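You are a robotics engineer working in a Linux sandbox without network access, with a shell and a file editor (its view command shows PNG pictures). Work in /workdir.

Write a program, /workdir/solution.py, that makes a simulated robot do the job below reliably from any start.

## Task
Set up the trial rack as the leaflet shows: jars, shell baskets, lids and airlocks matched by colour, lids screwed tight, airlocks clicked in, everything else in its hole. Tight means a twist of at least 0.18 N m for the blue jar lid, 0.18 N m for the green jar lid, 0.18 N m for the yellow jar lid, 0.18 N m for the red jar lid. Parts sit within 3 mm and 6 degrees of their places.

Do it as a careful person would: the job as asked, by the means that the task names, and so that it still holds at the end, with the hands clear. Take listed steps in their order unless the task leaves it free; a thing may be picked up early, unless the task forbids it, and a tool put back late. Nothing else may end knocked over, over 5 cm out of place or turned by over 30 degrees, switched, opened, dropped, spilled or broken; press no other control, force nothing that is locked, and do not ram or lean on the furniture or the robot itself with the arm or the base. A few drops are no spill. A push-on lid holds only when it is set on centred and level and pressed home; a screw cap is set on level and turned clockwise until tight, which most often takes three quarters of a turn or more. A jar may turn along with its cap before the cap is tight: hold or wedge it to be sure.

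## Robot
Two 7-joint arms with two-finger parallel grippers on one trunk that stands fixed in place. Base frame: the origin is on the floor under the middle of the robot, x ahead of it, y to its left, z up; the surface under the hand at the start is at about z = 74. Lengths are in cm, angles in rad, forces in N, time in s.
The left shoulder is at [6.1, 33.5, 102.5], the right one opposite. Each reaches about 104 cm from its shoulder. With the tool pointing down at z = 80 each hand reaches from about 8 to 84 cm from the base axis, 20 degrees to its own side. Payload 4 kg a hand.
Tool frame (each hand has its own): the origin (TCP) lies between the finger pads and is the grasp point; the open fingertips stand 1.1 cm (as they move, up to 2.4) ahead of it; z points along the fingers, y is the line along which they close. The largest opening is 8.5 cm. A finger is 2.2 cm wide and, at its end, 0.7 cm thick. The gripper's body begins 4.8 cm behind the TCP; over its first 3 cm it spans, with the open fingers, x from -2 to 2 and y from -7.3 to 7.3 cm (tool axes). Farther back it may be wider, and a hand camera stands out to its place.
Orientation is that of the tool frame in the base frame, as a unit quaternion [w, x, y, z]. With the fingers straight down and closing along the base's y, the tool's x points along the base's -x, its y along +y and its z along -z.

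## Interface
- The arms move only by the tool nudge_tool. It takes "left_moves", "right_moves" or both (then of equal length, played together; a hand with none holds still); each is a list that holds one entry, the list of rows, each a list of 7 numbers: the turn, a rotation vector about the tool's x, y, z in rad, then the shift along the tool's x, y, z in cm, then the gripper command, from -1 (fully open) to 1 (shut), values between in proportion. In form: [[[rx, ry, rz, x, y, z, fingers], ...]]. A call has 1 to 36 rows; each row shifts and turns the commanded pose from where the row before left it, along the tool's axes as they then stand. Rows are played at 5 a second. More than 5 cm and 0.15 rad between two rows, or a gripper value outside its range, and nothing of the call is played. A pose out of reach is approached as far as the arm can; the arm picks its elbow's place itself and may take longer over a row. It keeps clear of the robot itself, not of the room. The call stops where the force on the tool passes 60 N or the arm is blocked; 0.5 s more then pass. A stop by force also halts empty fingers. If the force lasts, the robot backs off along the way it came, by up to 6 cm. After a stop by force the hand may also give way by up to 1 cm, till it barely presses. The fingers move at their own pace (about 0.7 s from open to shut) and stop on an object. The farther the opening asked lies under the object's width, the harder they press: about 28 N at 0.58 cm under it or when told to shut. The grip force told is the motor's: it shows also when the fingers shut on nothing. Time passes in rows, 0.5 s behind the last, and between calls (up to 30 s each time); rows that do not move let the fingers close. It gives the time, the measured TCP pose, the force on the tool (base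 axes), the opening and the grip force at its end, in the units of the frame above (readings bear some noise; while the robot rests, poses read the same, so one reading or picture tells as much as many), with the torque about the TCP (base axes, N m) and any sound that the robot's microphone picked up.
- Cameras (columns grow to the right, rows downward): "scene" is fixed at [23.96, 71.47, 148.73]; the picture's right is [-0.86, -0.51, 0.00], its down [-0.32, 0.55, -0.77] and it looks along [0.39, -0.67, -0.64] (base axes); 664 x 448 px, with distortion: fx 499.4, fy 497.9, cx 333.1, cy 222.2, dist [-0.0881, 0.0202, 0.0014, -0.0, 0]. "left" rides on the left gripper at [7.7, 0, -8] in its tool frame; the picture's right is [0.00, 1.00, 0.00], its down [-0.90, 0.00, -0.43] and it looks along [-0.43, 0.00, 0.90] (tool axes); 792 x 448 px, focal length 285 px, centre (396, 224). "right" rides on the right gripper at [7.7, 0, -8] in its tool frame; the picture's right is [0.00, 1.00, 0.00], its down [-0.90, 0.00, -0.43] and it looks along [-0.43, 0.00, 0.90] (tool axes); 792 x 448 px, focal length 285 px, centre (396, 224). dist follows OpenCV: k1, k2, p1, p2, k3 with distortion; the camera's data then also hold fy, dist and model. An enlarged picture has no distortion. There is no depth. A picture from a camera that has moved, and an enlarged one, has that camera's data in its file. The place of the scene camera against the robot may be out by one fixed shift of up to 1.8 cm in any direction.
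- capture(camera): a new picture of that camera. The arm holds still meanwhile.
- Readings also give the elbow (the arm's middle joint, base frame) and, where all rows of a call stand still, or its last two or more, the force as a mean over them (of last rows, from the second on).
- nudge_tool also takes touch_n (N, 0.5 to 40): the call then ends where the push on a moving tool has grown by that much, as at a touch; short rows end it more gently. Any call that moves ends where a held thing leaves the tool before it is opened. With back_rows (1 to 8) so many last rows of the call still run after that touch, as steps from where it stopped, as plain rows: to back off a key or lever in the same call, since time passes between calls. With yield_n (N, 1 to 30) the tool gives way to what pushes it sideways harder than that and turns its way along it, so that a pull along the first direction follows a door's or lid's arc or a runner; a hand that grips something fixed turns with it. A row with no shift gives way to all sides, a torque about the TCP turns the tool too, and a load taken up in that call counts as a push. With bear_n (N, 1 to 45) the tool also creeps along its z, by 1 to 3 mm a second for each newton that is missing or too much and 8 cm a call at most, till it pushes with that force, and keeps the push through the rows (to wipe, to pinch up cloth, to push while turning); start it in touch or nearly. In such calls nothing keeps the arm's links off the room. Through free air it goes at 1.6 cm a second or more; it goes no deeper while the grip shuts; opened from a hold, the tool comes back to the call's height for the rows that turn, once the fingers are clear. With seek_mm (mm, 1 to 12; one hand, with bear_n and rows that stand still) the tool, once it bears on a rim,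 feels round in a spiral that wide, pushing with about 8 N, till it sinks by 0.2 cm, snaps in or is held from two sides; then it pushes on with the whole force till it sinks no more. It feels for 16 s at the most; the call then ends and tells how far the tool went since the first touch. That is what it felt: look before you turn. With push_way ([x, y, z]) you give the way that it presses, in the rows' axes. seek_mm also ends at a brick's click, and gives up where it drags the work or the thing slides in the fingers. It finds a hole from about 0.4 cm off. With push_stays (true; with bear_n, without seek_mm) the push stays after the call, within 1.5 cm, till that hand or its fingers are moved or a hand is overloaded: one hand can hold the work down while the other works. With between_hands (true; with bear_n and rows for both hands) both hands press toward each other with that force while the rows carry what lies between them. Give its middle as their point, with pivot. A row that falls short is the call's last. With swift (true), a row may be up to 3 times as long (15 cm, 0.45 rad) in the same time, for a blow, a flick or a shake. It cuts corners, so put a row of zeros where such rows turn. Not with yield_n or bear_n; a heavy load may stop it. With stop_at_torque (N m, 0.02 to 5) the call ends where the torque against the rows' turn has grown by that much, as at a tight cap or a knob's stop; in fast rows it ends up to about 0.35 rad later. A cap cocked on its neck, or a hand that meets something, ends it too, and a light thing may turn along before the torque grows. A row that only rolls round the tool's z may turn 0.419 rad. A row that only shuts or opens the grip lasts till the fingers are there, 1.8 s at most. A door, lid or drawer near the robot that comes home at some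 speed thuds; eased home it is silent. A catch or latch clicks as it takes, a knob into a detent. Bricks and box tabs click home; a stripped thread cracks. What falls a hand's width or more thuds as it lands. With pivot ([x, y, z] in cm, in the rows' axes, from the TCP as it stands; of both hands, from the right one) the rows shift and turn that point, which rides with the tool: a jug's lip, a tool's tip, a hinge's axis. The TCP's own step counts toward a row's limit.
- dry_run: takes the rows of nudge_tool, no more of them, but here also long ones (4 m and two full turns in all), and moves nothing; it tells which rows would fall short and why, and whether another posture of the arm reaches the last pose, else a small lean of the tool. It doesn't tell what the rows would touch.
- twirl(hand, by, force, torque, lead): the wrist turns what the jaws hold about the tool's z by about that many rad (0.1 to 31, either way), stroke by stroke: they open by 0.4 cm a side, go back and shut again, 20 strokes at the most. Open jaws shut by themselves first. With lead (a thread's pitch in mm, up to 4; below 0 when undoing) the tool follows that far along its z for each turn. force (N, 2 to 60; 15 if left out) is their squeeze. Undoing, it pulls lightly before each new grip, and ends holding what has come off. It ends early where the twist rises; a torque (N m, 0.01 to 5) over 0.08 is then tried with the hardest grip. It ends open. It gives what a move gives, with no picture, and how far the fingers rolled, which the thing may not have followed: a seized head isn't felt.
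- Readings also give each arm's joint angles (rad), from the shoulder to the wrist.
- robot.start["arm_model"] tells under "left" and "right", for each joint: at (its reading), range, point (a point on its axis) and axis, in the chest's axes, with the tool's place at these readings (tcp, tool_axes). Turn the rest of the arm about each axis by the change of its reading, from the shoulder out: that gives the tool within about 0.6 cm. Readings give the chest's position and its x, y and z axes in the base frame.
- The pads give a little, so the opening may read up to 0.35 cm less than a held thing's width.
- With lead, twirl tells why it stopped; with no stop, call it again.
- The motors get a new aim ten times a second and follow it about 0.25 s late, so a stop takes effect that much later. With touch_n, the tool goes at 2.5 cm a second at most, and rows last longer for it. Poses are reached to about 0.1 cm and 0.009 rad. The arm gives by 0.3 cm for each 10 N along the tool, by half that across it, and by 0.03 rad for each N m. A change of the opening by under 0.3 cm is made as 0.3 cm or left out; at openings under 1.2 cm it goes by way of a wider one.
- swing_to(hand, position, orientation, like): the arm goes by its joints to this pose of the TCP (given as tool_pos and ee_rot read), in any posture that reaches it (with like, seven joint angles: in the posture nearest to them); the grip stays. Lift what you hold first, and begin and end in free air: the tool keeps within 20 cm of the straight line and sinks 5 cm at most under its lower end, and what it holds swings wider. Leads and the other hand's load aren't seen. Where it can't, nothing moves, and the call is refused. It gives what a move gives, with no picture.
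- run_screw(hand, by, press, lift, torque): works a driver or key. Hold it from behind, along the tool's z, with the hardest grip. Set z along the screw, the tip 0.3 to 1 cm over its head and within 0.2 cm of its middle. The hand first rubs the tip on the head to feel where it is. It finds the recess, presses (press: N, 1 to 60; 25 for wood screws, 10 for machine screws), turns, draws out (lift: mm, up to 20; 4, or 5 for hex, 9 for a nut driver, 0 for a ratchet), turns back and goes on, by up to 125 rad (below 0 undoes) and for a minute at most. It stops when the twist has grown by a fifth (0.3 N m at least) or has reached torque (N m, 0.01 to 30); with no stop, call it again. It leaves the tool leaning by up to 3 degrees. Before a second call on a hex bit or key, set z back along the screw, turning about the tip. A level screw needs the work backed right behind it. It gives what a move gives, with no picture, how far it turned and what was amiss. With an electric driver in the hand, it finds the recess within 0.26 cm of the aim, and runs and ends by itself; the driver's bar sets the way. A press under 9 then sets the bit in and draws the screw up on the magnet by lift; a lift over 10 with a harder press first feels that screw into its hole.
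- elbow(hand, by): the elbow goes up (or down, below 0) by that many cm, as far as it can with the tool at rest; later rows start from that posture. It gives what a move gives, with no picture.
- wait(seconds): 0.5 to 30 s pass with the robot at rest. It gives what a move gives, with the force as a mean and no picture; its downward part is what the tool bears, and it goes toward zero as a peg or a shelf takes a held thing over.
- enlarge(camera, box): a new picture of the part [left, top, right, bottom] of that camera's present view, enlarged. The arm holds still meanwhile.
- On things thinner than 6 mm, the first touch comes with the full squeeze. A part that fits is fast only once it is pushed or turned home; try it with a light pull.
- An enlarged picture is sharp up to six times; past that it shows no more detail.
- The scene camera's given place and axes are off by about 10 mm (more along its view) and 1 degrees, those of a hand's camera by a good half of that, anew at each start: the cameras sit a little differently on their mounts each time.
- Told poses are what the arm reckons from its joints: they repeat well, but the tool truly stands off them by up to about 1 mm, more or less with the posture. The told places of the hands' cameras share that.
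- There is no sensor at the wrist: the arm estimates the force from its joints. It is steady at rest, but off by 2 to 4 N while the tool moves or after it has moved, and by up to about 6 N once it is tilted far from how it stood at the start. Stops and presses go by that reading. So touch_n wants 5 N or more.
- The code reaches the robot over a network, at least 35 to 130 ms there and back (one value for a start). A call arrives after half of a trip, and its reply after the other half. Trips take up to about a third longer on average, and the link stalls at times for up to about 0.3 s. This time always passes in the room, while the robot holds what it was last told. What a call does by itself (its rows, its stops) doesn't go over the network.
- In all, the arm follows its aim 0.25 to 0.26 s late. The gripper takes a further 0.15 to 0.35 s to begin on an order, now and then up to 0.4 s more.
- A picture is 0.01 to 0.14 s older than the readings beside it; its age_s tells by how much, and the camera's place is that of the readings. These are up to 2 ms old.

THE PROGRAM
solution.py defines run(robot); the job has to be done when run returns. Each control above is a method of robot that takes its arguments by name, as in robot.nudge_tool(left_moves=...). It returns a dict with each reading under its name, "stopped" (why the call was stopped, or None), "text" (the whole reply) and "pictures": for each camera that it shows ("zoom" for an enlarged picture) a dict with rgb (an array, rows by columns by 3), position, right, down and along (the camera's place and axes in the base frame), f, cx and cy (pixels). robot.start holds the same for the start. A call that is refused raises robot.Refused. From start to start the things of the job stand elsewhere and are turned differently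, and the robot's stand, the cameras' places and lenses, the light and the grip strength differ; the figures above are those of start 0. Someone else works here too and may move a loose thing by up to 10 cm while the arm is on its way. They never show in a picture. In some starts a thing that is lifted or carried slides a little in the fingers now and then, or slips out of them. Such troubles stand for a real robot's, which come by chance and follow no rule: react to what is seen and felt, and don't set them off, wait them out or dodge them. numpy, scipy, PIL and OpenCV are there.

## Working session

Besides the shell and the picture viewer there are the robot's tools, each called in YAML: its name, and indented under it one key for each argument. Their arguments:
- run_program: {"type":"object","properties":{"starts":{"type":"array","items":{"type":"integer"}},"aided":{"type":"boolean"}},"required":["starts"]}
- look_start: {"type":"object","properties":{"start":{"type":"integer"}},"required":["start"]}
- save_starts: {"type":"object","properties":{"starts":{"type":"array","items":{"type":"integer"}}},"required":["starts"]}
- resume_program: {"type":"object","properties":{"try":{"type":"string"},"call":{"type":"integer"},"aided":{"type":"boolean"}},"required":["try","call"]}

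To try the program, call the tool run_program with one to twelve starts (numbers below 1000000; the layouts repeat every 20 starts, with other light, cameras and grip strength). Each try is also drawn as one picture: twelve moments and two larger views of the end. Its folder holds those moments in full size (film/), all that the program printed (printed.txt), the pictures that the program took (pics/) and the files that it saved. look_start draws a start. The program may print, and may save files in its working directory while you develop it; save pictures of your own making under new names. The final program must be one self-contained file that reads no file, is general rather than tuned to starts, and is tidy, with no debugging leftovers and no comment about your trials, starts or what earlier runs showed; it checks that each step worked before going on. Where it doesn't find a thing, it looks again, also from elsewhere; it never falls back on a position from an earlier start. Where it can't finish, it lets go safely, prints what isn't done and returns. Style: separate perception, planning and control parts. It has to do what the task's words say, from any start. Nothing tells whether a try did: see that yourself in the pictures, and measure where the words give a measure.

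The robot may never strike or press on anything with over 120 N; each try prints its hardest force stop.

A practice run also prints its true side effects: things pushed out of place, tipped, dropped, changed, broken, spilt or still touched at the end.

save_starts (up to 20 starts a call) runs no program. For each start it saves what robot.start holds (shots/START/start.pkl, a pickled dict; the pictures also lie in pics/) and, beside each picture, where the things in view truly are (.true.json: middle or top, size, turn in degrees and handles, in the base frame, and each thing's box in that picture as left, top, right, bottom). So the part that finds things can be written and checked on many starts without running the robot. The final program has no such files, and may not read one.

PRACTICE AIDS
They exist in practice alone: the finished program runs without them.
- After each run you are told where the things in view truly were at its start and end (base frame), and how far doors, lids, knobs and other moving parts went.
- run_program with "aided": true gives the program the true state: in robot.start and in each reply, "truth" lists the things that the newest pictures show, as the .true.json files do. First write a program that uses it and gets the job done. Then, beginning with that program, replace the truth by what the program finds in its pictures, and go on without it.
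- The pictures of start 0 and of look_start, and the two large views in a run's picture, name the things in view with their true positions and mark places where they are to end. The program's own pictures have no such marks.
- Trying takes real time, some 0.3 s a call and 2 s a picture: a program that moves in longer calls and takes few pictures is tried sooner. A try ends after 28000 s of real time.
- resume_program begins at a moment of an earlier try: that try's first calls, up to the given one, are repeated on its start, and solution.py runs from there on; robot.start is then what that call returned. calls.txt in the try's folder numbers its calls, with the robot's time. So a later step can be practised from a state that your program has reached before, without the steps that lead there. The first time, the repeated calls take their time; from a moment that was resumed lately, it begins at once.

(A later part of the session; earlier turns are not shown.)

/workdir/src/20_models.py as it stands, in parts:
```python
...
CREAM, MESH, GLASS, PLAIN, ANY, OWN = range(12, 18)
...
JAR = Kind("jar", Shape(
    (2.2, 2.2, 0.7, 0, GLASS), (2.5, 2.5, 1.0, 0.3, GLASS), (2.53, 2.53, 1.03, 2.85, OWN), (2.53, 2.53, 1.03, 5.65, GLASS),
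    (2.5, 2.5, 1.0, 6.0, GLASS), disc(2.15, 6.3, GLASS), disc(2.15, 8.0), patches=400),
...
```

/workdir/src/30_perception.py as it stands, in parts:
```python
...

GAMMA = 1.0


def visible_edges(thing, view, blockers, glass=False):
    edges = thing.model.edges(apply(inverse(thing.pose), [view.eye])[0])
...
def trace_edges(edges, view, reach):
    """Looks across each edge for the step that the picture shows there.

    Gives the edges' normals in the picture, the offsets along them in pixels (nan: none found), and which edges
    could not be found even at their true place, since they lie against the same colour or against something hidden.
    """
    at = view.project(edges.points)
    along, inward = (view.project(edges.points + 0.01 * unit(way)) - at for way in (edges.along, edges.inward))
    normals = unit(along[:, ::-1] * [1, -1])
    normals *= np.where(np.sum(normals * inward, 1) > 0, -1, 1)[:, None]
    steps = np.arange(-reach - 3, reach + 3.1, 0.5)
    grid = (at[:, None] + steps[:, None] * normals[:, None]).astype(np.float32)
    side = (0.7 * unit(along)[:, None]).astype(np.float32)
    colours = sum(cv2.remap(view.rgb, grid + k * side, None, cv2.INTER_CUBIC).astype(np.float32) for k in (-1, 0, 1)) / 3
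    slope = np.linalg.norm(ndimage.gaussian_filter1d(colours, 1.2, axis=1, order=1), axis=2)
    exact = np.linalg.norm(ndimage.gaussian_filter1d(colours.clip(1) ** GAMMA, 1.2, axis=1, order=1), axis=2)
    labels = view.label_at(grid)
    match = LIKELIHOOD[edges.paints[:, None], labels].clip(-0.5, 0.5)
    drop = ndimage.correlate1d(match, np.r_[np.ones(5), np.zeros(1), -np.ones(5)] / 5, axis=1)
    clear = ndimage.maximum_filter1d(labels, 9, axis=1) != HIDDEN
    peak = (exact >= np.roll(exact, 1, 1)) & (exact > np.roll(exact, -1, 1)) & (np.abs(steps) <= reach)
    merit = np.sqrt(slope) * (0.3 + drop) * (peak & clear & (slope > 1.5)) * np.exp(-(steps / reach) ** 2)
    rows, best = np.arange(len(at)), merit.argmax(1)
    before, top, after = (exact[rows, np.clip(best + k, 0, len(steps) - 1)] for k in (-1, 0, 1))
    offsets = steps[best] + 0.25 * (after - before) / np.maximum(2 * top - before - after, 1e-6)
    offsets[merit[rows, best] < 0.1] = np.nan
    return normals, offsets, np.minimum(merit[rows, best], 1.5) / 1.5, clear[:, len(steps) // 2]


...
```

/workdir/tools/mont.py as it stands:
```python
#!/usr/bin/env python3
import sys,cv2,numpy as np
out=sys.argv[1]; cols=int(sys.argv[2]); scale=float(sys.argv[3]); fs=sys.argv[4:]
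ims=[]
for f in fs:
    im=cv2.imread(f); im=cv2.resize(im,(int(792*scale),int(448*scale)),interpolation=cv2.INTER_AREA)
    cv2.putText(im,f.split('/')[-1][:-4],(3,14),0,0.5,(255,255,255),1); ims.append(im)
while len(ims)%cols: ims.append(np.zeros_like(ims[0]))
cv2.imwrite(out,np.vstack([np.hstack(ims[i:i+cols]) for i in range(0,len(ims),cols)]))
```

```bash
cd /workdir && cat src/40_kinematics.py tools/data.py tools/t_rack.py tools/t_find.py tools/t_ref.py tools/build.py
```

```text
# ======================================================================================================
# Kinematics
# ======================================================================================================

class Kinematics:
    """One arm's joints, for stacks of postures at a time."""

    ELBOW_OUT = -0.6                                         # third joint of the preferred posture
    USABLE = np.array([[-2.7, 2.7], [-2.0, 2.0], [-2.7, 2.7], [0.2, 2.4], [-2.6, 2.6], [-1.95, 1.95], [-2.85, 2.85]])

    def __init__(self, hand, start):
        model = start["arm_model"][hand]
        chest = pose(start["chest position"], np.array(start["chest axes"]).T)
        self.side = SIDE[hand]
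        self.at = np.array(model["at"])
        self.points = apply(chest, model["point"])
        self.axes = unit(np.array(model["axis"]) @ chest[:3, :3].T)
        self.tool = chest @ pose(model["tcp"], Rotation.from_matrix(np.array(model["tool_axes"]).T).as_matrix())
        self.shoulder = self.points[1]

    def forward(self, joints):
        """Tool poses, and a point and the direction of each joint's axis."""
        frame = np.tile(np.eye(4), (len(joints), 1, 1))
        points, axes = [], []
        for point, axis, angle in zip(self.points, self.axes, (joints - self.at).T):
            points.append(frame[:, :3, :3] @ point + frame[:, :3, 3])
            axes.append(frame[:, :3, :3] @ axis)
            rot = turn(angle[:, None] * axis)
            frame = frame @ pose(point - rot @ point, rot)
        return frame @ self.tool, np.stack(points, 1), np.stack(axes, 1)

    def solve(self, goals):
        """Preferred postures for tool poses, and how far each keeps from the joints' usable ends (< 0: no)."""
        goals = goals.reshape(-1, 4, 4)
        joints = np.tile([0.0, 0.7, self.ELBOW_OUT, 1.1, 0.35, 1.4, 0.0], (len(goals), 1))
        offset = goals[:, :3, 3] - 31 * goals[:, :3, 2] - self.shoulder
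        joints[:, 0] = -self.side * np.arctan2(offset[:, 1], offset[:, 0]) - 0.3
        tools, _, axes = self.forward(joints)
        wanted = (turn(swing(goals[:, :3, 2], tools[:, :3, 2])) @ goals[:, :3, :1])[..., 0]
        joints[:, 6] = np.arctan2(np.sum(np.cross(tools[:, :3, 0], wanted) * axes[:, 6], 1),
                                  np.sum(tools[:, :3, 0] * wanted, 1))
        free = [0, 1, 3, 4, 5, 6]
        for _ in range(16):
            tools, points, axes = self.forward(joints)
            error = np.hstack([(goals[:, :3, 3] - tools[:, :3, 3]) / 30,
                               rotvec_of(goals[:, :3, :3] @ tools[:, :3, :3].transpose(0, 2, 1))])
            jac = np.concatenate([np.cross(axes, tools[:, None, :3, 3] - points) / 30, axes], 2)[:, free]
            step = np.linalg.solve(jac @ jac.transpose(0, 2, 1) + 1e-3 * np.eye(6), jac @ error[..., None])[..., 0]
            joints[:, free] += step / np.maximum(1, np.abs(step).max(1, keepdims=True) / 0.5)
            joints[:, 3] = np.maximum(joints[:, 3], 0.08)
        joints = wrap(joints)
        margin = np.minimum(joints - self.USABLE[:, 0], self.USABLE[:, 1] - joints).min(1)
        return joints, np.where(np.linalg.norm(error, axis=1) < 0.005, margin, -1.0)

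    def follow(self, joints, path):
        """The postures that the arm takes along a path of tool poses, or None where it would leave its usable range."""
        postures = []
        for goal in path:
            for _ in range(12):
                tools, points, axes = (part[0] for part in self.forward(joints[None]))
                error = np.r_[(goal[:3, 3] - tools[:3, 3]) / 30, rotvec_of(goal[:3, :3] @ tools[:3, :3].T)]
                if np.linalg.norm(error) < 0.002:
                    break
                jac = np.hstack([np.cross(axes, tools[:3, 3] - points) / 30, axes])
                step = jac @ np.linalg.solve(jac.T @ jac + 1e-5 * np.eye(6), error)
                joints = joints + step / max(1, np.abs(step).max() / 0.15)
            else:
                return None
            if np.any(joints < self.USABLE[:, 0] - 0.08) or np.any(joints > self.USABLE[:, 1] + 0.08):
                return None
            postures.append(joints)
        return np.array(postures)

    def unwound(self, tool):
        """The tool's yaw, counted from the middle of the wrist's range so that paths never cross the wrist's stop."""
        yaw, lean = yaw_and_lean(tool[:3, :3])
        offset = tool[:3, 3] - 31 * tool[:3, 2] - self.shoulder
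        middle = np.arctan2(offset[1], offset[0]) + self.side * (np.pi - 0.3)
        return middle + wrap(yaw - middle), lean

    def line(self, start, end, step=4.0, roll=0.14):
        """Tool poses in even steps from one pose to another."""
        (yaw0, lean0), (yaw1, lean1) = self.unwound(start), self.unwound(end)
        shift = end[:3, 3] - start[:3, 3]
        count = int(np.ceil(max(np.linalg.norm(shift) / step,
                                (abs(yaw1 - yaw0) + np.linalg.norm(lean1 - lean0)) / roll, 1e-6)))
        return [pose(start[:3, 3] + s * shift, tool_rot(yaw0 + s * (yaw1 - yaw0), lean0 + s * (lean1 - lean0)))
                for s in np.arange(1, count + 1) / count]

import sys,glob,time,json,pickle; sys.path.insert(0,'/workdir/tools')
from lib import *
import lib
np.set_printoptions(precision=3,suppress=True,linewidth=170)
PAL=np.array([[60,60,60],[255,80,0],[0,200,0],[0,255,255],[0,0,255],[200,120,255],[0,130,255],[0,70,120],[255,255,255],[0,0,0],[120,120,255],[120,0,120]],np.uint8)
def rundir(st): return glob.glob(f'/workdir/runs/{st}' if '_' in str(st) else f'/workdir/runs/00[789]_start{st}')[0]
def pic(f):
    p=json.load(open(f[:-4]+'.json')); p['rgb']=cv2.imread(f)[:,:,::-1].copy(); return p
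def survey(st,n=6):
    r=rundir(st); out=[]; bals={}
    for h in HANDS:
        fs=sorted(glob.glob(f'{r}/pics/*_{h}.png'))[1:n+1]; ps=[pic(f) for f in fs]
        bals[h]=wood_balance([p['rgb'] for p in ps[:2]])
        for f,p in zip(fs,ps):
            v=View(h,p,1.4,bals[h],np.eye(4)); v.file=f; out.append(v)
    return out,bals
def truth(st):
    log=pickle.load(open(rundir(st)+'/log.pkl','rb')); T={}
    for n,kw,r,p in log:
        for t in r.get('truth',[]): T.setdefault(t['name'],t)
    return T
def draw(view,things,k=2,blockers=(),reach=2,im=None):
    if im is None: im=cv2.resize(view.rgb[:,:,::-1],None,fx=k,fy=k,interpolation=cv2.INTER_CUBIC)
    for t in things:
        if t.pose is None: continue
        e=visible_edges(t,view,[b for b in blockers if b is not t])
        if len(e.points)==0: continue
        n,o,_,ex=trace_edges(e,view,reach); ex=~ex; at=view.project(e.points)
        for p,oo,x in zip(at,o,ex):
            c=(0,255,0) if abs(oo)<0.6 else (0,255,255) if abs(oo)<1.3 else (255,255,0) if x else (255,0,255)
            cv2.circle(im,tuple(np.round(((p+.5)*k-.5)*16).astype(int)),16,c,-1,cv2.LINE_AA,4)
    return im

import os
if 'GAMMA' in os.environ: lib.GAMMA=float(os.environ['GAMMA'])
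from data import *
RAD=((BOTTLE,2.2),(FUNNEL,.6),(CUP,1.8))
rng=np.random.default_rng(0); out={}; res={}
for st in list(range(20,40)):
    V,_=survey(st); rack=Thing('rack',Rack()); t=time.time()
    rack.pose=find_rack(rack,[V[0],V[6]],rng); t1=time.time()-t
    if rack.pose is None: print(st,'none'); continue
    p0=rack.pose
    rack.pose,m,n=calibrate(rack,V,rng)
    for v in V: v.set_mount(m[v.hand])
    mk=truth(st)['batch marker']['centre']
    print(st,'%.1f %.1f'%(t1,time.time()-t),n,rack.pose[:3,3]-[mk[0],mk[1],0],rotvec_of(rack.pose[:3,:3]),round(min(float(edge_evidence(rack,v,[],2).support) for v in V),2),*(np.round(twist_between(np.eye(4),m[h],0*X)[:3],2) for h in HANDS))
    for v in V:
        e=rack.model.borders; idx=np.flatnonzero(v.shows(apply(rack.pose,e.points))); E=visible_edges(rack,v,[])
        if len(idx)<100: continue
        nn,o,_,_=trace_edges(E,v,2); ok=np.isfinite(o)
        sc=np.sum((v.project(E.points-0.01*E.inward)-v.project(E.points))*nn,1)/0.01
        for i,x in zip(idx[ok],(o/sc)[ok]): res.setdefault(i,[]).append(x)
    out[st]=(rack.pose,m)
    if st==20: cv2.imwrite('/tmp/a.png',np.vstack([draw(V[i],[rack])[:500] for i in (1,7)]))
pickle.dump(out,open('/tmp/cal.pkl','wb'))

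e=rack.model.borders; G={}
for i,x in res.items():
    p=e.points[i]; w=-e.inward[i]; straight=np.isclose(np.abs(w).max(),1) and not any(np.isclose(np.linalg.norm(p-Rack.HOLES[k]),r) for k,r in RAD)
    if straight: G.setdefault(('x' if abs(w[0])>.5 else 'y',round(float(p@np.abs(w)),2),int(w.sum()),int(e.paints[i]==ANY)),[]).extend(x)
    else: G.setdefault(('hole',int(np.argmin([np.linalg.norm(p-Rack.HOLES[k]) for k,r in RAD]))),[]).append((*w[:2],1,np.median(x)))
for k in sorted(G):
    if k[0]=='hole': A=np.array(G[k]); print(k,np.linalg.lstsq(A[:,:3],A[:,3],rcond=None)[0])
    else: print(k,'-> %.3f'%(k[1]+k[2]*np.median(G[k])),len(G[k]),end='; ')
from data import *
cal=pickle.load(open('/tmp/cal.pkl','rb'))
TN={'funnel':'small pink funnel','bottle':'small vinegar bottle','marker':'batch marker','cup':'dosing cup'}
def tname(p): return TN.get(p.name) or f"{p.colour} "+{'jar':'trial jar','basket':'shell basket','lid':'jar lid','airlock':'airlock'}[p.kind.name]
def load(st):
    V,_=survey(st); R,m=cal[st]
    for v in V: v.set_mount(m[v.hand])
    return V,Thing('rack',Rack(),pose=R)
if __name__=='__main__':
  for st in map(int,sys.argv[1:]):
    rng=np.random.default_rng(0); V,rack=load(st); t=time.time()
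    leaf=Thing('leaflet',LEAFLET); leaf.pose=find_leaflet(leaf,rack,V,rng); t1=time.time()-t
    parts=all_parts(); c=rack.pose[:3,3]
    found=Finder(V,rack,leaf,[],rng).search(parts,[c[0]-30,c[1]-68,73.6],[c[0]+28,c[1]+68,86])
    T=truth(st); msg=[]; errs=[]
    for p in parts:
        p.pose=found.get(p.name)
        if p.pose is None: msg.append(f'{p.name} MISSING'); continue
        tilt=np.degrees(np.arccos(min(1,p.pose[2,2]))); tr=T.get(tname(p))
        if tr:
            e=p.middle-tr['centre']; errs.append(np.abs(e).max())
            dy=(np.degrees(rotvec_of(p.pose[:3,:3])[2])-tr['yaw']+45)%90-45 if p.kind.likeness and tilt<5 else 0
            if np.abs(e).max()>0.22 or abs(tilt-tr['tilt'])>4 or abs(dy)>3: msg.append(f"{p.name} e{e.round(1)} tilt {tilt:.0f}/{tr['tilt']} dyaw {dy:.0f}")
        elif tilt>1: msg.append(f'({p.name} {tilt:.0f})')
    print(st,'%.1f %.1f'%(t1,time.time()-t),'leaf',None if leaf.pose is None else (leaf.pose[:2,3]-c[:2]).round(),'med %.2f'%np.median(errs),'; '.join(msg),flush=True)
    pickle.dump((leaf.pose,found),open(f'/tmp/found{st}.pkl','wb'))
    P=[p for p in parts if p.pose is not None]
    cv2.imwrite(f'/tmp/f{st}.png',np.vstack([draw(V[i],P+[leaf],blockers=P)[:620] for i in (2,8)]))
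from t_find import *
def true_pose(p,tr):
    return pose(np.array(tr['centre'])-p.model.middle,turn(np.radians(tr['yaw']+(90 if p.kind is MARKER else 0))*Z))
def crop(v,t,blockers,k=4,w=49):
    c=v.project(t.middle).round().astype(int); im=draw(v,[t],k,blockers)
    im=cv2.copyMakeBorder(im,w*k,w*k,w*k,w*k,0); c=np.clip(c,0,[791,447])
    return im[c[1]*k:(c[1]+2*w)*k,c[0]*k:(c[0]+2*w)*k]
if __name__=='__main__':
  S={}; CH={}; tiles=[]
  for st in range(20,40):
    V,rack=load(st); T=truth(st); P=[]
    for p in all_parts():
        tr=T.get(tname(p))
        if tr and tr['tilt']==0: p.pose=true_pose(p,tr); P.append(p)
    for p in P:
        B=[b for b in P if b is not p]; vs=sorted([v for v in V if v.shows(p.middle)],key=lambda v:np.linalg.norm(v.eye-p.middle))[:6]
        pl,ev=fit_edges(p,vs,B,spread(0.3,0.1))
        S.setdefault(p.name,[]).append([ev.support,*twist_between(p.pose,pl,p.model.middle)])
        p.pose=fit_edges(p,vs,B,spread(0.3,0.001,0.05,0.1))[0]
        for v in vs:
            eye=apply(inverse(p.pose),[v.eye])[0]; m=p.model
            ok=np.sum(unit(m.patch_normals)*unit(eye-m.patches),1)>0.25; ok&=~m.hides(m.patches,eye,-0.09)
            pts=apply(p.pose,m.patches)
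            for b in B:
                if np.linalg.norm(b.middle-p.middle)<14: ok&=~b.model.hides(apply(inverse(b.pose),pts),apply(inverse(b.pose),[v.eye])[0],0.1)
            uv=v.project(pts); ok&=v.label_at(uv)!=HIDDEN
            sm=getattr(v,'sm',None)
            if sm is None: v.sm=sm=cv2.GaussianBlur(v.rgb.astype(np.float32),(0,0),.6)*wood_balance([x.rgb for x in V if x.hand==v.hand][:2])+4
            ij=uv[ok].round().astype(int)
            for pa,c in zip(p.paints(m.patch_paints)[ok],sm[ij[:,1],ij[:,0]]): CH.setdefault((p.kind.name if pa>=PALE else '',int(pa)),[]).append(c)
        if st==int(sys.argv[1]) and p.name in ('green jar','yellow jar','red basket','green airlock','funnel','bottle','marker','cup'): tiles+=[crop(vs[0],p,B),crop(vs[2],p,B)]
  for n,a in S.items():
    a=np.array(a); print(n.ljust(15),len(a),'sup',np.percentile(a[:,0],[0,50]).round(2),'med',np.median(a[:,1:],0),'mad',np.median(np.abs(a[:,1:]),0))
  pickle.dump(CH,open('/tmp/ch.pkl','wb'))
  cv2.imwrite('/tmp/a.png',np.vstack([np.hstack(tiles[i:i+4]) for i in range(0,len(tiles)-3,4)]))
  tiles=[]
  V,_=load(20); bg=np.vstack([(cv2.GaussianBlur(v.rgb.astype(np.float32),(0,0),.6)*wood_balance([x.rgb for x in V if x.hand==v.hand][:2])+4)[:250:2,::2].reshape(-1,3) for v in V[:3]+V[6:9]])
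  for k,c in [(('bg',0),bg)]+sorted(CH.items()):
    c=np.array(c); u=np.log(c[:,0]/c[:,1]); w=np.log(c[:,2]/c[:,1])
    H=np.histogram2d(-w,u,bins=[130,130],range=[[-1.3,2.6],[-1.5,2.4]])[0]
    im=cv2.resize(cv2.applyColorMap(np.uint8(255*(H/H.max())**.35),cv2.COLORMAP_INFERNO),None,fx=3,fy=3,interpolation=cv2.INTER_NEAREST)
    gu,gw=np.meshgrid(np.arange(390)/100-1.5,1.3-np.arange(390)/100); L=label_pixels((np.dstack([np.exp(gu),gu*0+1,np.exp(gw)])*100-4).astype(np.float32),np.float32(1))
    im[(L!=np.roll(L,1,0))|(L!=np.roll(L,1,1))]=(255,200,100)
    for t in np.arange(-1,2.5,.5): cv2.putText(im,'%g'%t,(int((t+1.5)*100)-5,388),0,.35,(255,255,255)); cv2.putText(im,'%g'%-t,(0,int((t+1.3)*100)+4),0,.35,(255,255,255))
    cv2.putText(im,f"{k} {np.percentile(c.max(1),[5,50,95]).round()}",(2,14),0,.5,(255,255,255)); tiles.append(im)
  while len(tiles)%4: tiles.append(0*im)
  cv2.imwrite('/tmp/b.png',np.vstack([np.hstack(tiles[i:i+4]) for i in range(0,len(tiles),4)]))
#!/usr/bin/env python3
"""build.py [extra files...]: concatenates src/*.py (+ extras) into solution.py and lib.py"""
import glob,sys,os
os.chdir('/workdir')
body=''.join(open(f).read() for f in sorted(glob.glob('src/[0-9]*.py')))
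open('tools/lib.py','w').write(body)
open('solution.py','w').write(body.rstrip('\n')+'\n'+''.join('\n\n'+open(f).read() for f in sys.argv[1:]))
```

```bash
cd /workdir && ls runs runs/007_start20 runs/007_start20/pics | head -80; cat tools/exp_rig.py tools/exp3.py; python3 tools/mont.py /tmp/m.png 2 1 start0/pics/000_scene.png runs/007_start21/pics/00[2-9]_left.png 2>&1 | tail -1
```

```text
runs:
002_start0
003_start0
004_start0
005_start0
006_start0
007_start20
007_start21
007_start22
007_start23
008_start24
008_start25
008_start26
008_start27
008_start28
008_start29
008_start30
008_start31
009_start32
009_start33
009_start34
009_start35
009_start36
009_start37
009_start38
009_start39
010_start0

runs/007_start20:
calls.txt
film
film.png
log.pkl
pics
printed.txt
solution.py

runs/007_start20/pics:
000_left.json
000_left.png
000_right.json
000_right.png
000_scene.json
000_scene.png
004_left.json
004_left.png
005_right.json
005_right.png
007_left.json
007_left.png
008_right.json
008_right.png
010_left.json
010_left.png
011_right.json
011_right.png
014_left.json
014_left.png
015_right.json
015_right.png
017_left.json
017_left.png
018_right.json
018_right.png
021_left.json
021_left.png
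022_right.json
022_right.png
import pickle, time
def qR(q): return Rotation.from_quat([q[1],q[2],q[3],q[0]]).as_matrix()
def G(w): return float(np.clip(1-2*w/8.5,-1,1))
def TP(p,yaw=0,lean=(0,0,0)): return pose(p,tool_rot(np.radians(yaw),np.radians(lean)))
class H:
    def __init__(s,robot):
        s.r=robot; s.last=robot.start; s.grip={'left':-1,'right':-1}; s.log=[]
        s.cmd={h:s.pose(h) for h in HANDS}; s.k={h:Kinematics(h,robot.start) for h in HANDS}; s.quiet=False
    def pose(s,h): return pose(s.last[h+'_tool_pos'], qR(s.last[h+'_ee_rot']))
    def call(s,name,**kw):
        t=time.time()
        r=getattr(s.r,name)(**kw)
        if 'left_tool_pos' in r: s.last=r
        s.log.append((name,kw,{k:v for k,v in r.items() if k!='pictures'},{c:{k:v for k,v in p.items() if k!='rgb'} for c,p in r.get('pictures',{}).items()}))
        s.dt=time.time()-t; s.save()
        return r
    def extra(s,r):
        return [l for l in r['text'].split('\n') if not l.startswith(('left_','right_','chest','time_s','left joints','right joints'))]
    def rows(s,h,path):
        out=[]
        for T in path:
            D=inverse(s.cmd[h])@T; s.cmd[h]=T
            out.append([float(x) for x in (*rotvec_of(D[:3,:3]),*D[:3,3],s.grip[h])])
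        return out
    def both(s,goals):
        rows={h:s.rows(h,s.k[h].line(s.cmd[h],T)) for h,T in goals.items()}
        n=max(map(len,rows.values()))
        for h in rows: rows[h]+=[[0,0,0,0,0,0,s.grip[h]]]*(n-len(rows[h]))
        for i in range(0,n,36): r=s.call('nudge_tool',**{h+'_moves':[v[i:i+36]] for h,v in rows.items()})
        if s.extra(r): print(s.extra(r)); s.cmd={h:s.pose(h) for h in HANDS}
    def swing(s,h,T):
        q,m=s.k[h].solve(T); x,y,z,w=Rotation.from_matrix(T[:3,:3]).as_quat()
        r=s.call('swing_to',hand=h,position=T[:3,3].tolist(),orientation=[w,x,y,z],like=q[0].tolist())
        s.cmd[h]=s.pose(h); print('swing',h,r['time_s'],np.round(s.cmd[h][:3,3]-T[:3,3],2),np.round(r[h+'_joint angles']-q[0],2),s.extra(r)); s.cmd[h]=T
    def move(s,h,T=None,g=None,step=4.,pad=0,**kw):
        if g is not None: s.grip[h]=g
        if T is None: T=s.cmd[h]
        elif np.shape(T)==(3,): T=pose(T,s.cmd[h][:3,:3])
        rows=s.rows(h,s.k[h].line(s.cmd[h],T,step))+[[0,0,0,0,0,0,s.grip[h]]]*pad
        for i in range(0,len(rows),36):
            r=s.call('nudge_tool',**{h+'_moves':[rows[i:i+36]]},**kw)
            if s.extra(r): break
        Q=s.pose(h)
        if not s.quiet or s.extra(r) or kw: print(h[0],r['time_s'],Q[:3,3].tolist(),'F',r[h+'_ft_force'],r[h+'_torque'],'o',r[h+'_opening'],r[h+'_grasp_force'],'rt%.1f'%s.dt,s.extra(r) or '')
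        if r['stopped'] or kw or np.linalg.norm((Q-T)[:3,3])>.5: s.cmd[h]=Q
        return r
    def save(s): pickle.dump(s.log,open('log.pkl','wb'))
    def cap(s,h): return s.call('capture',camera=h)
    def truth(s,n):
        for t in s.last.get('truth',[]):
            if t['name']==n: print('   TRUTH',n,t['centre'],t['yaw'],t['tilt'],t['foot_top_z'],{k:v for k,v in t.items() if k not in ('name','centre','size','yaw','tilt','foot_top_z','box')} or '')
SURVEY=[(-12,18,5,0,0),(-1,19,10,15,0),(-3,40,25,5,0),(-18,38,60,-10,0),(-4,28,100,-25,0),(0,20,175,-10,0)]
def run(robot):
    h=H(robot)
    m=[t for t in robot.start['truth'] if t['name']=='batch marker'][0]['centre']
    xr,yr=m[0]+14.8,m[1]-4
    for hand in HANDS:
        q,_=h.k[hand].solve(h.cmd[hand])
        if np.abs(q[0]-robot.start[hand+'_joint angles']).max()>0.5:
            p=h.cmd[hand][:3,3].copy(); p[2]=106
            h.swing(hand,TP(p,SIDE[hand]*15))
        h.grip[hand]=G(1.4)
    for dx,dy,yaw,pitch,_ in SURVEY:
        goals={}
        for hand in HANDS:
            s=SIDE[hand]
            T=pose([xr+dx,yr+s*dy,101],tool_rot(np.radians(s*yaw))@turn(-np.radians(pitch)*Y))
            for k in range(30):
                q,mg=h.k[hand].solve(T)
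                if mg[0]>0.05: break
                if abs(q[0,6])>2.7: T[:3,:3]=turn(s*0.08*Z)@T[:3,:3]
                else: T[0,3]-=1
            goals[hand]=T
        h.both(goals)
        for hand in HANDS: h.cap(hand)
```

View /workdir/start0/pics/000_scene.png

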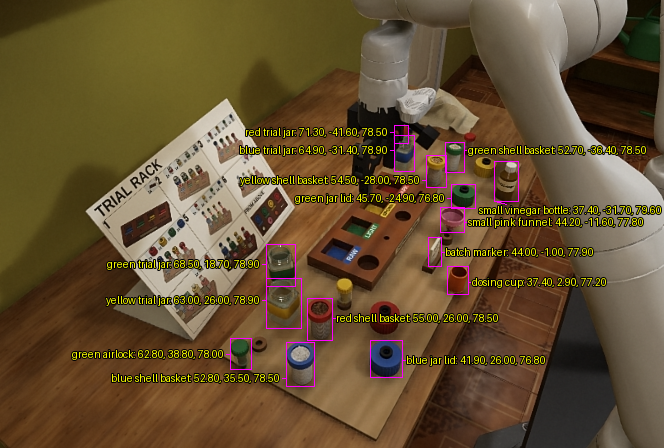

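```bash
cd /workdir && python3 - <<'E'
import re
p='src/30_perception.py'; s=open(p).read()
s=s.replace("GAMMA = 1.0\n\n\n","")
s=s.replace("colours.clip(1) ** GAMMA","colours.clip(1) ** 2.2")
open(p,'w').write(s)
p='src/20_models.py'; s=open(p).read()
s=s.replace("1.03, 2.85, OWN), (2.53, 2.53, 1.03, 5.65, GLASS)","1.03, 2.93, OWN), (2.53, 2.53, 1.03, 5.73, GLASS)")
open(p,'w').write(s)
p='tools/data.py'; s=open(p).read()
s=s[:s.index("\nimport os")]
open(p,'w').write(s)
E
python3 tools/build.py; cd tools; export OMP_NUM_THREADS=1; time python3 t_rack.py 2>&1 | tail -32; time python3 t_ref.py 20
```

```text
20 0.2 1.3 6 [14.968 -3.993 78.003] [ 0.001  0.001 -0.   ] 0.78 [ 0.52  0.23 -0.67] [-0.28 -0.31  0.12]
21 0.2 1.3 6 [15.018 -4.055 78.015] [-0.    -0.001 -0.   ] 0.87 [-0.63 -0.25  0.54] [ 0.14 -0.29 -0.18]
22 0.2 1.2 6 [14.947 -4.075 77.951] [-0.     0.001  0.001] 0.89 [-0.32  0.18  0.3 ] [-0.31  0.22  0.81]
23 0.1 1.0 6 [15.012 -3.919 77.907] [0.001 0.001 0.001] 0.92 [-0.11 -0.2  -0.63] [0.17 0.51 1.62]
24 0.2 1.2 6 [15.139 -4.122 77.928] [-0.    -0.001 -0.001] 0.91 [0.04 0.39 0.12] [ 0.31 -0.25  0.58]
25 0.3 1.4 6 [14.934 -4.003 77.954] [0.    0.    0.001] 0.88 [ 0.22 -0.45 -0.01] [-0.49  0.56  0.52]
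26 0.2 0.9 6 [15.031 -4.051 77.896] [-0.001 -0.001  0.003] 0.91 [-0.34  0.23  0.66] [-0.52  0.56 -0.74]
27 0.2 1.1 6 [15.002 -3.921 77.899] [-0.     0.001  0.   ] 0.92 [ 0.33 -0.15 -0.49] [-0.13 -0.09 -0.47]
28 0.1 0.9 6 [14.995 -3.898 77.944] [ 0.001 -0.     0.001] 0.87 [-0.4   0.33  0.77] [0.32 0.01 0.07]
29 0.2 1.2 6 [14.916 -3.998 77.957] [-0.     0.001  0.001] 0.89 [0.08 1.32 0.13] [-0.32 -0.23  0.19]
30 0.2 1.2 6 [15.074 -4.07  78.008] [ 0.001 -0.    -0.002] 0.73 [-0.03  0.03 -0.12] [-0.19  0.07 -0.39]
31 0.2 1.3 6 [14.877 -3.982 77.983] [-0.001  0.001  0.003] 0.84 [ 0.24 -0.09 -0.25] [-0.42 -0.19 -0.44]
32 0.1 1.2 6 [15.089 -3.992 77.889] [-0.    -0.    -0.001] 0.8 [ 0.18 -0.32  0.29] [ 0.04 -0.07  0.04]
33 0.2 1.3 6 [15.118 -3.9   77.902] [ 0.    -0.001  0.002] 0.92 [-0.51 -0.12 -0.5 ] [-0.19  0.25  0.25]
34 0.2 1.4 6 [14.971 -4.045 77.929] [ 0.     0.001 -0.002] 0.93 [-0.27 -0.06  0.03] [ 0.16 -0.15 -1.11]
35 0.2 1.4 6 [15.06  -3.933 78.026] [ 0.001 -0.     0.001] 0.58 [ 0.41 -0.05  0.13] [ 0.25 -0.41  0.32]
36 0.2 1.2 6 [15.073 -3.969 77.91 ] [-0.     0.     0.001] 0.89 [-0.36 -0.66  0.58] [-0.64  0.59 -0.24]
37 0.2 1.5 6 [14.971 -3.922 77.912] [ 0.001  0.001 -0.   ] 0.9 [0.51 0.24 0.7 ] [ 0.23  0.95 -0.41]
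38 0.2 1.3 6 [15.061 -3.962 77.926] [-0.    -0.     0.001] 0.89 [-0.21  0.39  0.01] [-0.31  0.49 -0.89]
39 0.2 1.4 6 [14.95  -4.003 77.981] [ 0.001  0.001 -0.   ] 0.83 [-0.2  -0.33  0.39] [-0.37  0.06  1.33]
('hole', 0) [-0.005  0.012  0.027]
('hole', 1) [-0.002  0.003  0.035]
('hole', 2) [ 0.    -0.007  0.02 ]
('x', -7.5, -1, 1) -> -7.478 6435; ('x', -4.75, -1, 1) -> -4.764 1145; ('x', -4.05, 1, 1) -> -4.015 1243; ('x', -1.27, -1, 0) -> -1.282 5550; ('x', 0.13, 1, 0) -> 0.116 5325; ('x', 0.41, -1, 1) -> 0.391 5513; ('x', 5.59, 1, 1) -> 5.603 5938; ('x', 7.5, 1, 1) -> 7.505 8541; ('y', -17.5, -1, 1) -> -17.467 3556; ('y', -15.55, -1, 0) -> -15.575 475; ('y', -15.34, -1, 1) -> -15.378 1431; ('y', -14.85, -1, 1) -> -14.865 311; ('y', -10.16, 1, 1) -> -10.149 1595; ('y', -10.15, 1, 1) -> -10.123 299; ('y', -9.95, 1, 0) -> -9.926 537; ('y', -7.05, -1, 0) -> -7.043 527; ('y', -6.84, -1, 1) -> -6.849 1607; ('y', -1.66, 1, 1) -> -1.647 1263; ('y', -1.45, 1, 0) -> -1.423 433; ('y', 1.45, -1, 0) -> 1.429 429; ('y', 1.66, -1, 1) -> 1.644 1259; ('y', 6.84, 1, 1) -> 6.859 1603; ('y', 7.05, 1, 0) -> 7.031 531; ('y', 9.95, -1, 0) -> 9.936 536; ('y', 10.16, -1, 1) -> 10.144 1599; ('y', 15.34, 1, 1) -> 15.371 1426; ('y', 15.55, 1, 0) -> 15.548 488; ('y', 17.5, 1, 1) -> 17.464 3544; blue jar        19 sup [0.84 0.95] med [ 0.016 -0.004  0.022 -0.001  0.003 -0.003] mad [0.047 0.054 0.051 0.003 0.004 0.003]
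green jar       20 sup [0.84 0.94] med [ 0.016  0.016 -0.002  0.001  0.002  0.002] mad [0.055 0.065 0.049 0.002 0.003 0.006]
yellow jar      19 sup [0.85 0.94] med [ 0.02   0.027 -0.001 -0.007  0.004  0.001] mad [0.068 0.083 0.054 0.007 0.005 0.005]
blue basket     17 sup [0.67 0.88] med [ 0.026  0.011 -0.109 -0.014 -0.     0.   ] mad [0.05  0.045 0.109 0.014 0.007 0.   ]
green basket    20 sup [0.78 0.87] med [ 0.022  0.015 -0.04   0.007  0.005 -0.   ] mad [0.034 0.033 0.043 0.007 0.005 0.   ]
yellow basket   20 sup [0.91 0.96] med [ 0.006  0.005  0.022 -0.004  0.001  0.   ] mad [0.044 0.027 0.032 0.004 0.002 0.   ]
red basket      20 sup [0.94 0.97] med [ 0.011  0.011  0.019  0.001 -0.003 -0.   ] mad [0.064 0.079 0.053 0.003 0.004 0.   ]
blue lid        18 sup [0.89 0.97] med [ 0.005  0.065 -0.08  -0.001  0.002 -0.   ] mad [0.053 0.07  0.086 0.004 0.003 0.   ]
green lid       17 sup [0.93 0.98] med [ 0.018 -0.013  0.034 -0.001 -0.003  0.   ] mad [0.062 0.044 0.069 0.003 0.003 0.001]
blue airlock    17 sup [0.86 0.91] med [ 0.023 -0.025  0.057 -0.    -0.001 -0.   ] mad [0.034 0.045 0.057 0.002 0.003 0.   ]
green airlock   17 sup [0.87 0.92] med [-0.004 -0.006  0.064  0.    -0.001 -0.   ] mad [0.074 0.065 0.064 0.004 0.004 0.   ]
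funnel          20 sup [0.78 0.89] med [-0.04   0.017 -0.025  0.     0.006  0.   ] mad [0.061 0.06  0.051 0.007 0.006 0.001]
bottle          19 sup [0.84 0.9 ] med [-0.008 -0.009  0.253 -0.005  0.001  0.   ] mad [0.051 0.039 0.253 0.008 0.002 0.   ]
marker          20 sup [0.9  0.94] med [ 0.006  0.019 -0.008 -0.001 -0.006 -0.001] mad [0.053 0.047 0.044 0.005 0.006 0.002]
cup             19 sup [0.72 0.82] med [-0.032  0.012 -0.107 -0.002 -0.006  0.   ] mad [0.062 0.044 0.107 0.008 0.008 0.   ]
red jar         17 sup [0.92 0.94] med [ 0.063 -0.035 -0.035  0.004  0.002  0.002] mad [0.063 0.046 0.044 0.005 0.004 0.003]
yellow lid      5 sup [0.93 0.97] med [-0.009 -0.022  0.002 -0.003  0.001 -0.   ] mad [0.052 0.022 0.045 0.011 0.002 0.   ]
red lid         1 sup [0.92 0.92] med [-0.044 -0.08  -0.132 -0.001 -0.007 -0.   ] mad [0.044 0.08  0.132 0.001 0.007 0.   ]
yellow airlock  2 sup [0.87 0.88] med [ 0.008 -0.051 -0.129 -0.011 -0.035  0.   ] mad [0.036 0.051 0.129 0.011 0.035 0.   ]
real	0m36.724s
user	0m36.353s
sys	0m0.324s

real	1m22.516s
user	1m21.953s
sys	0m0.612s
```

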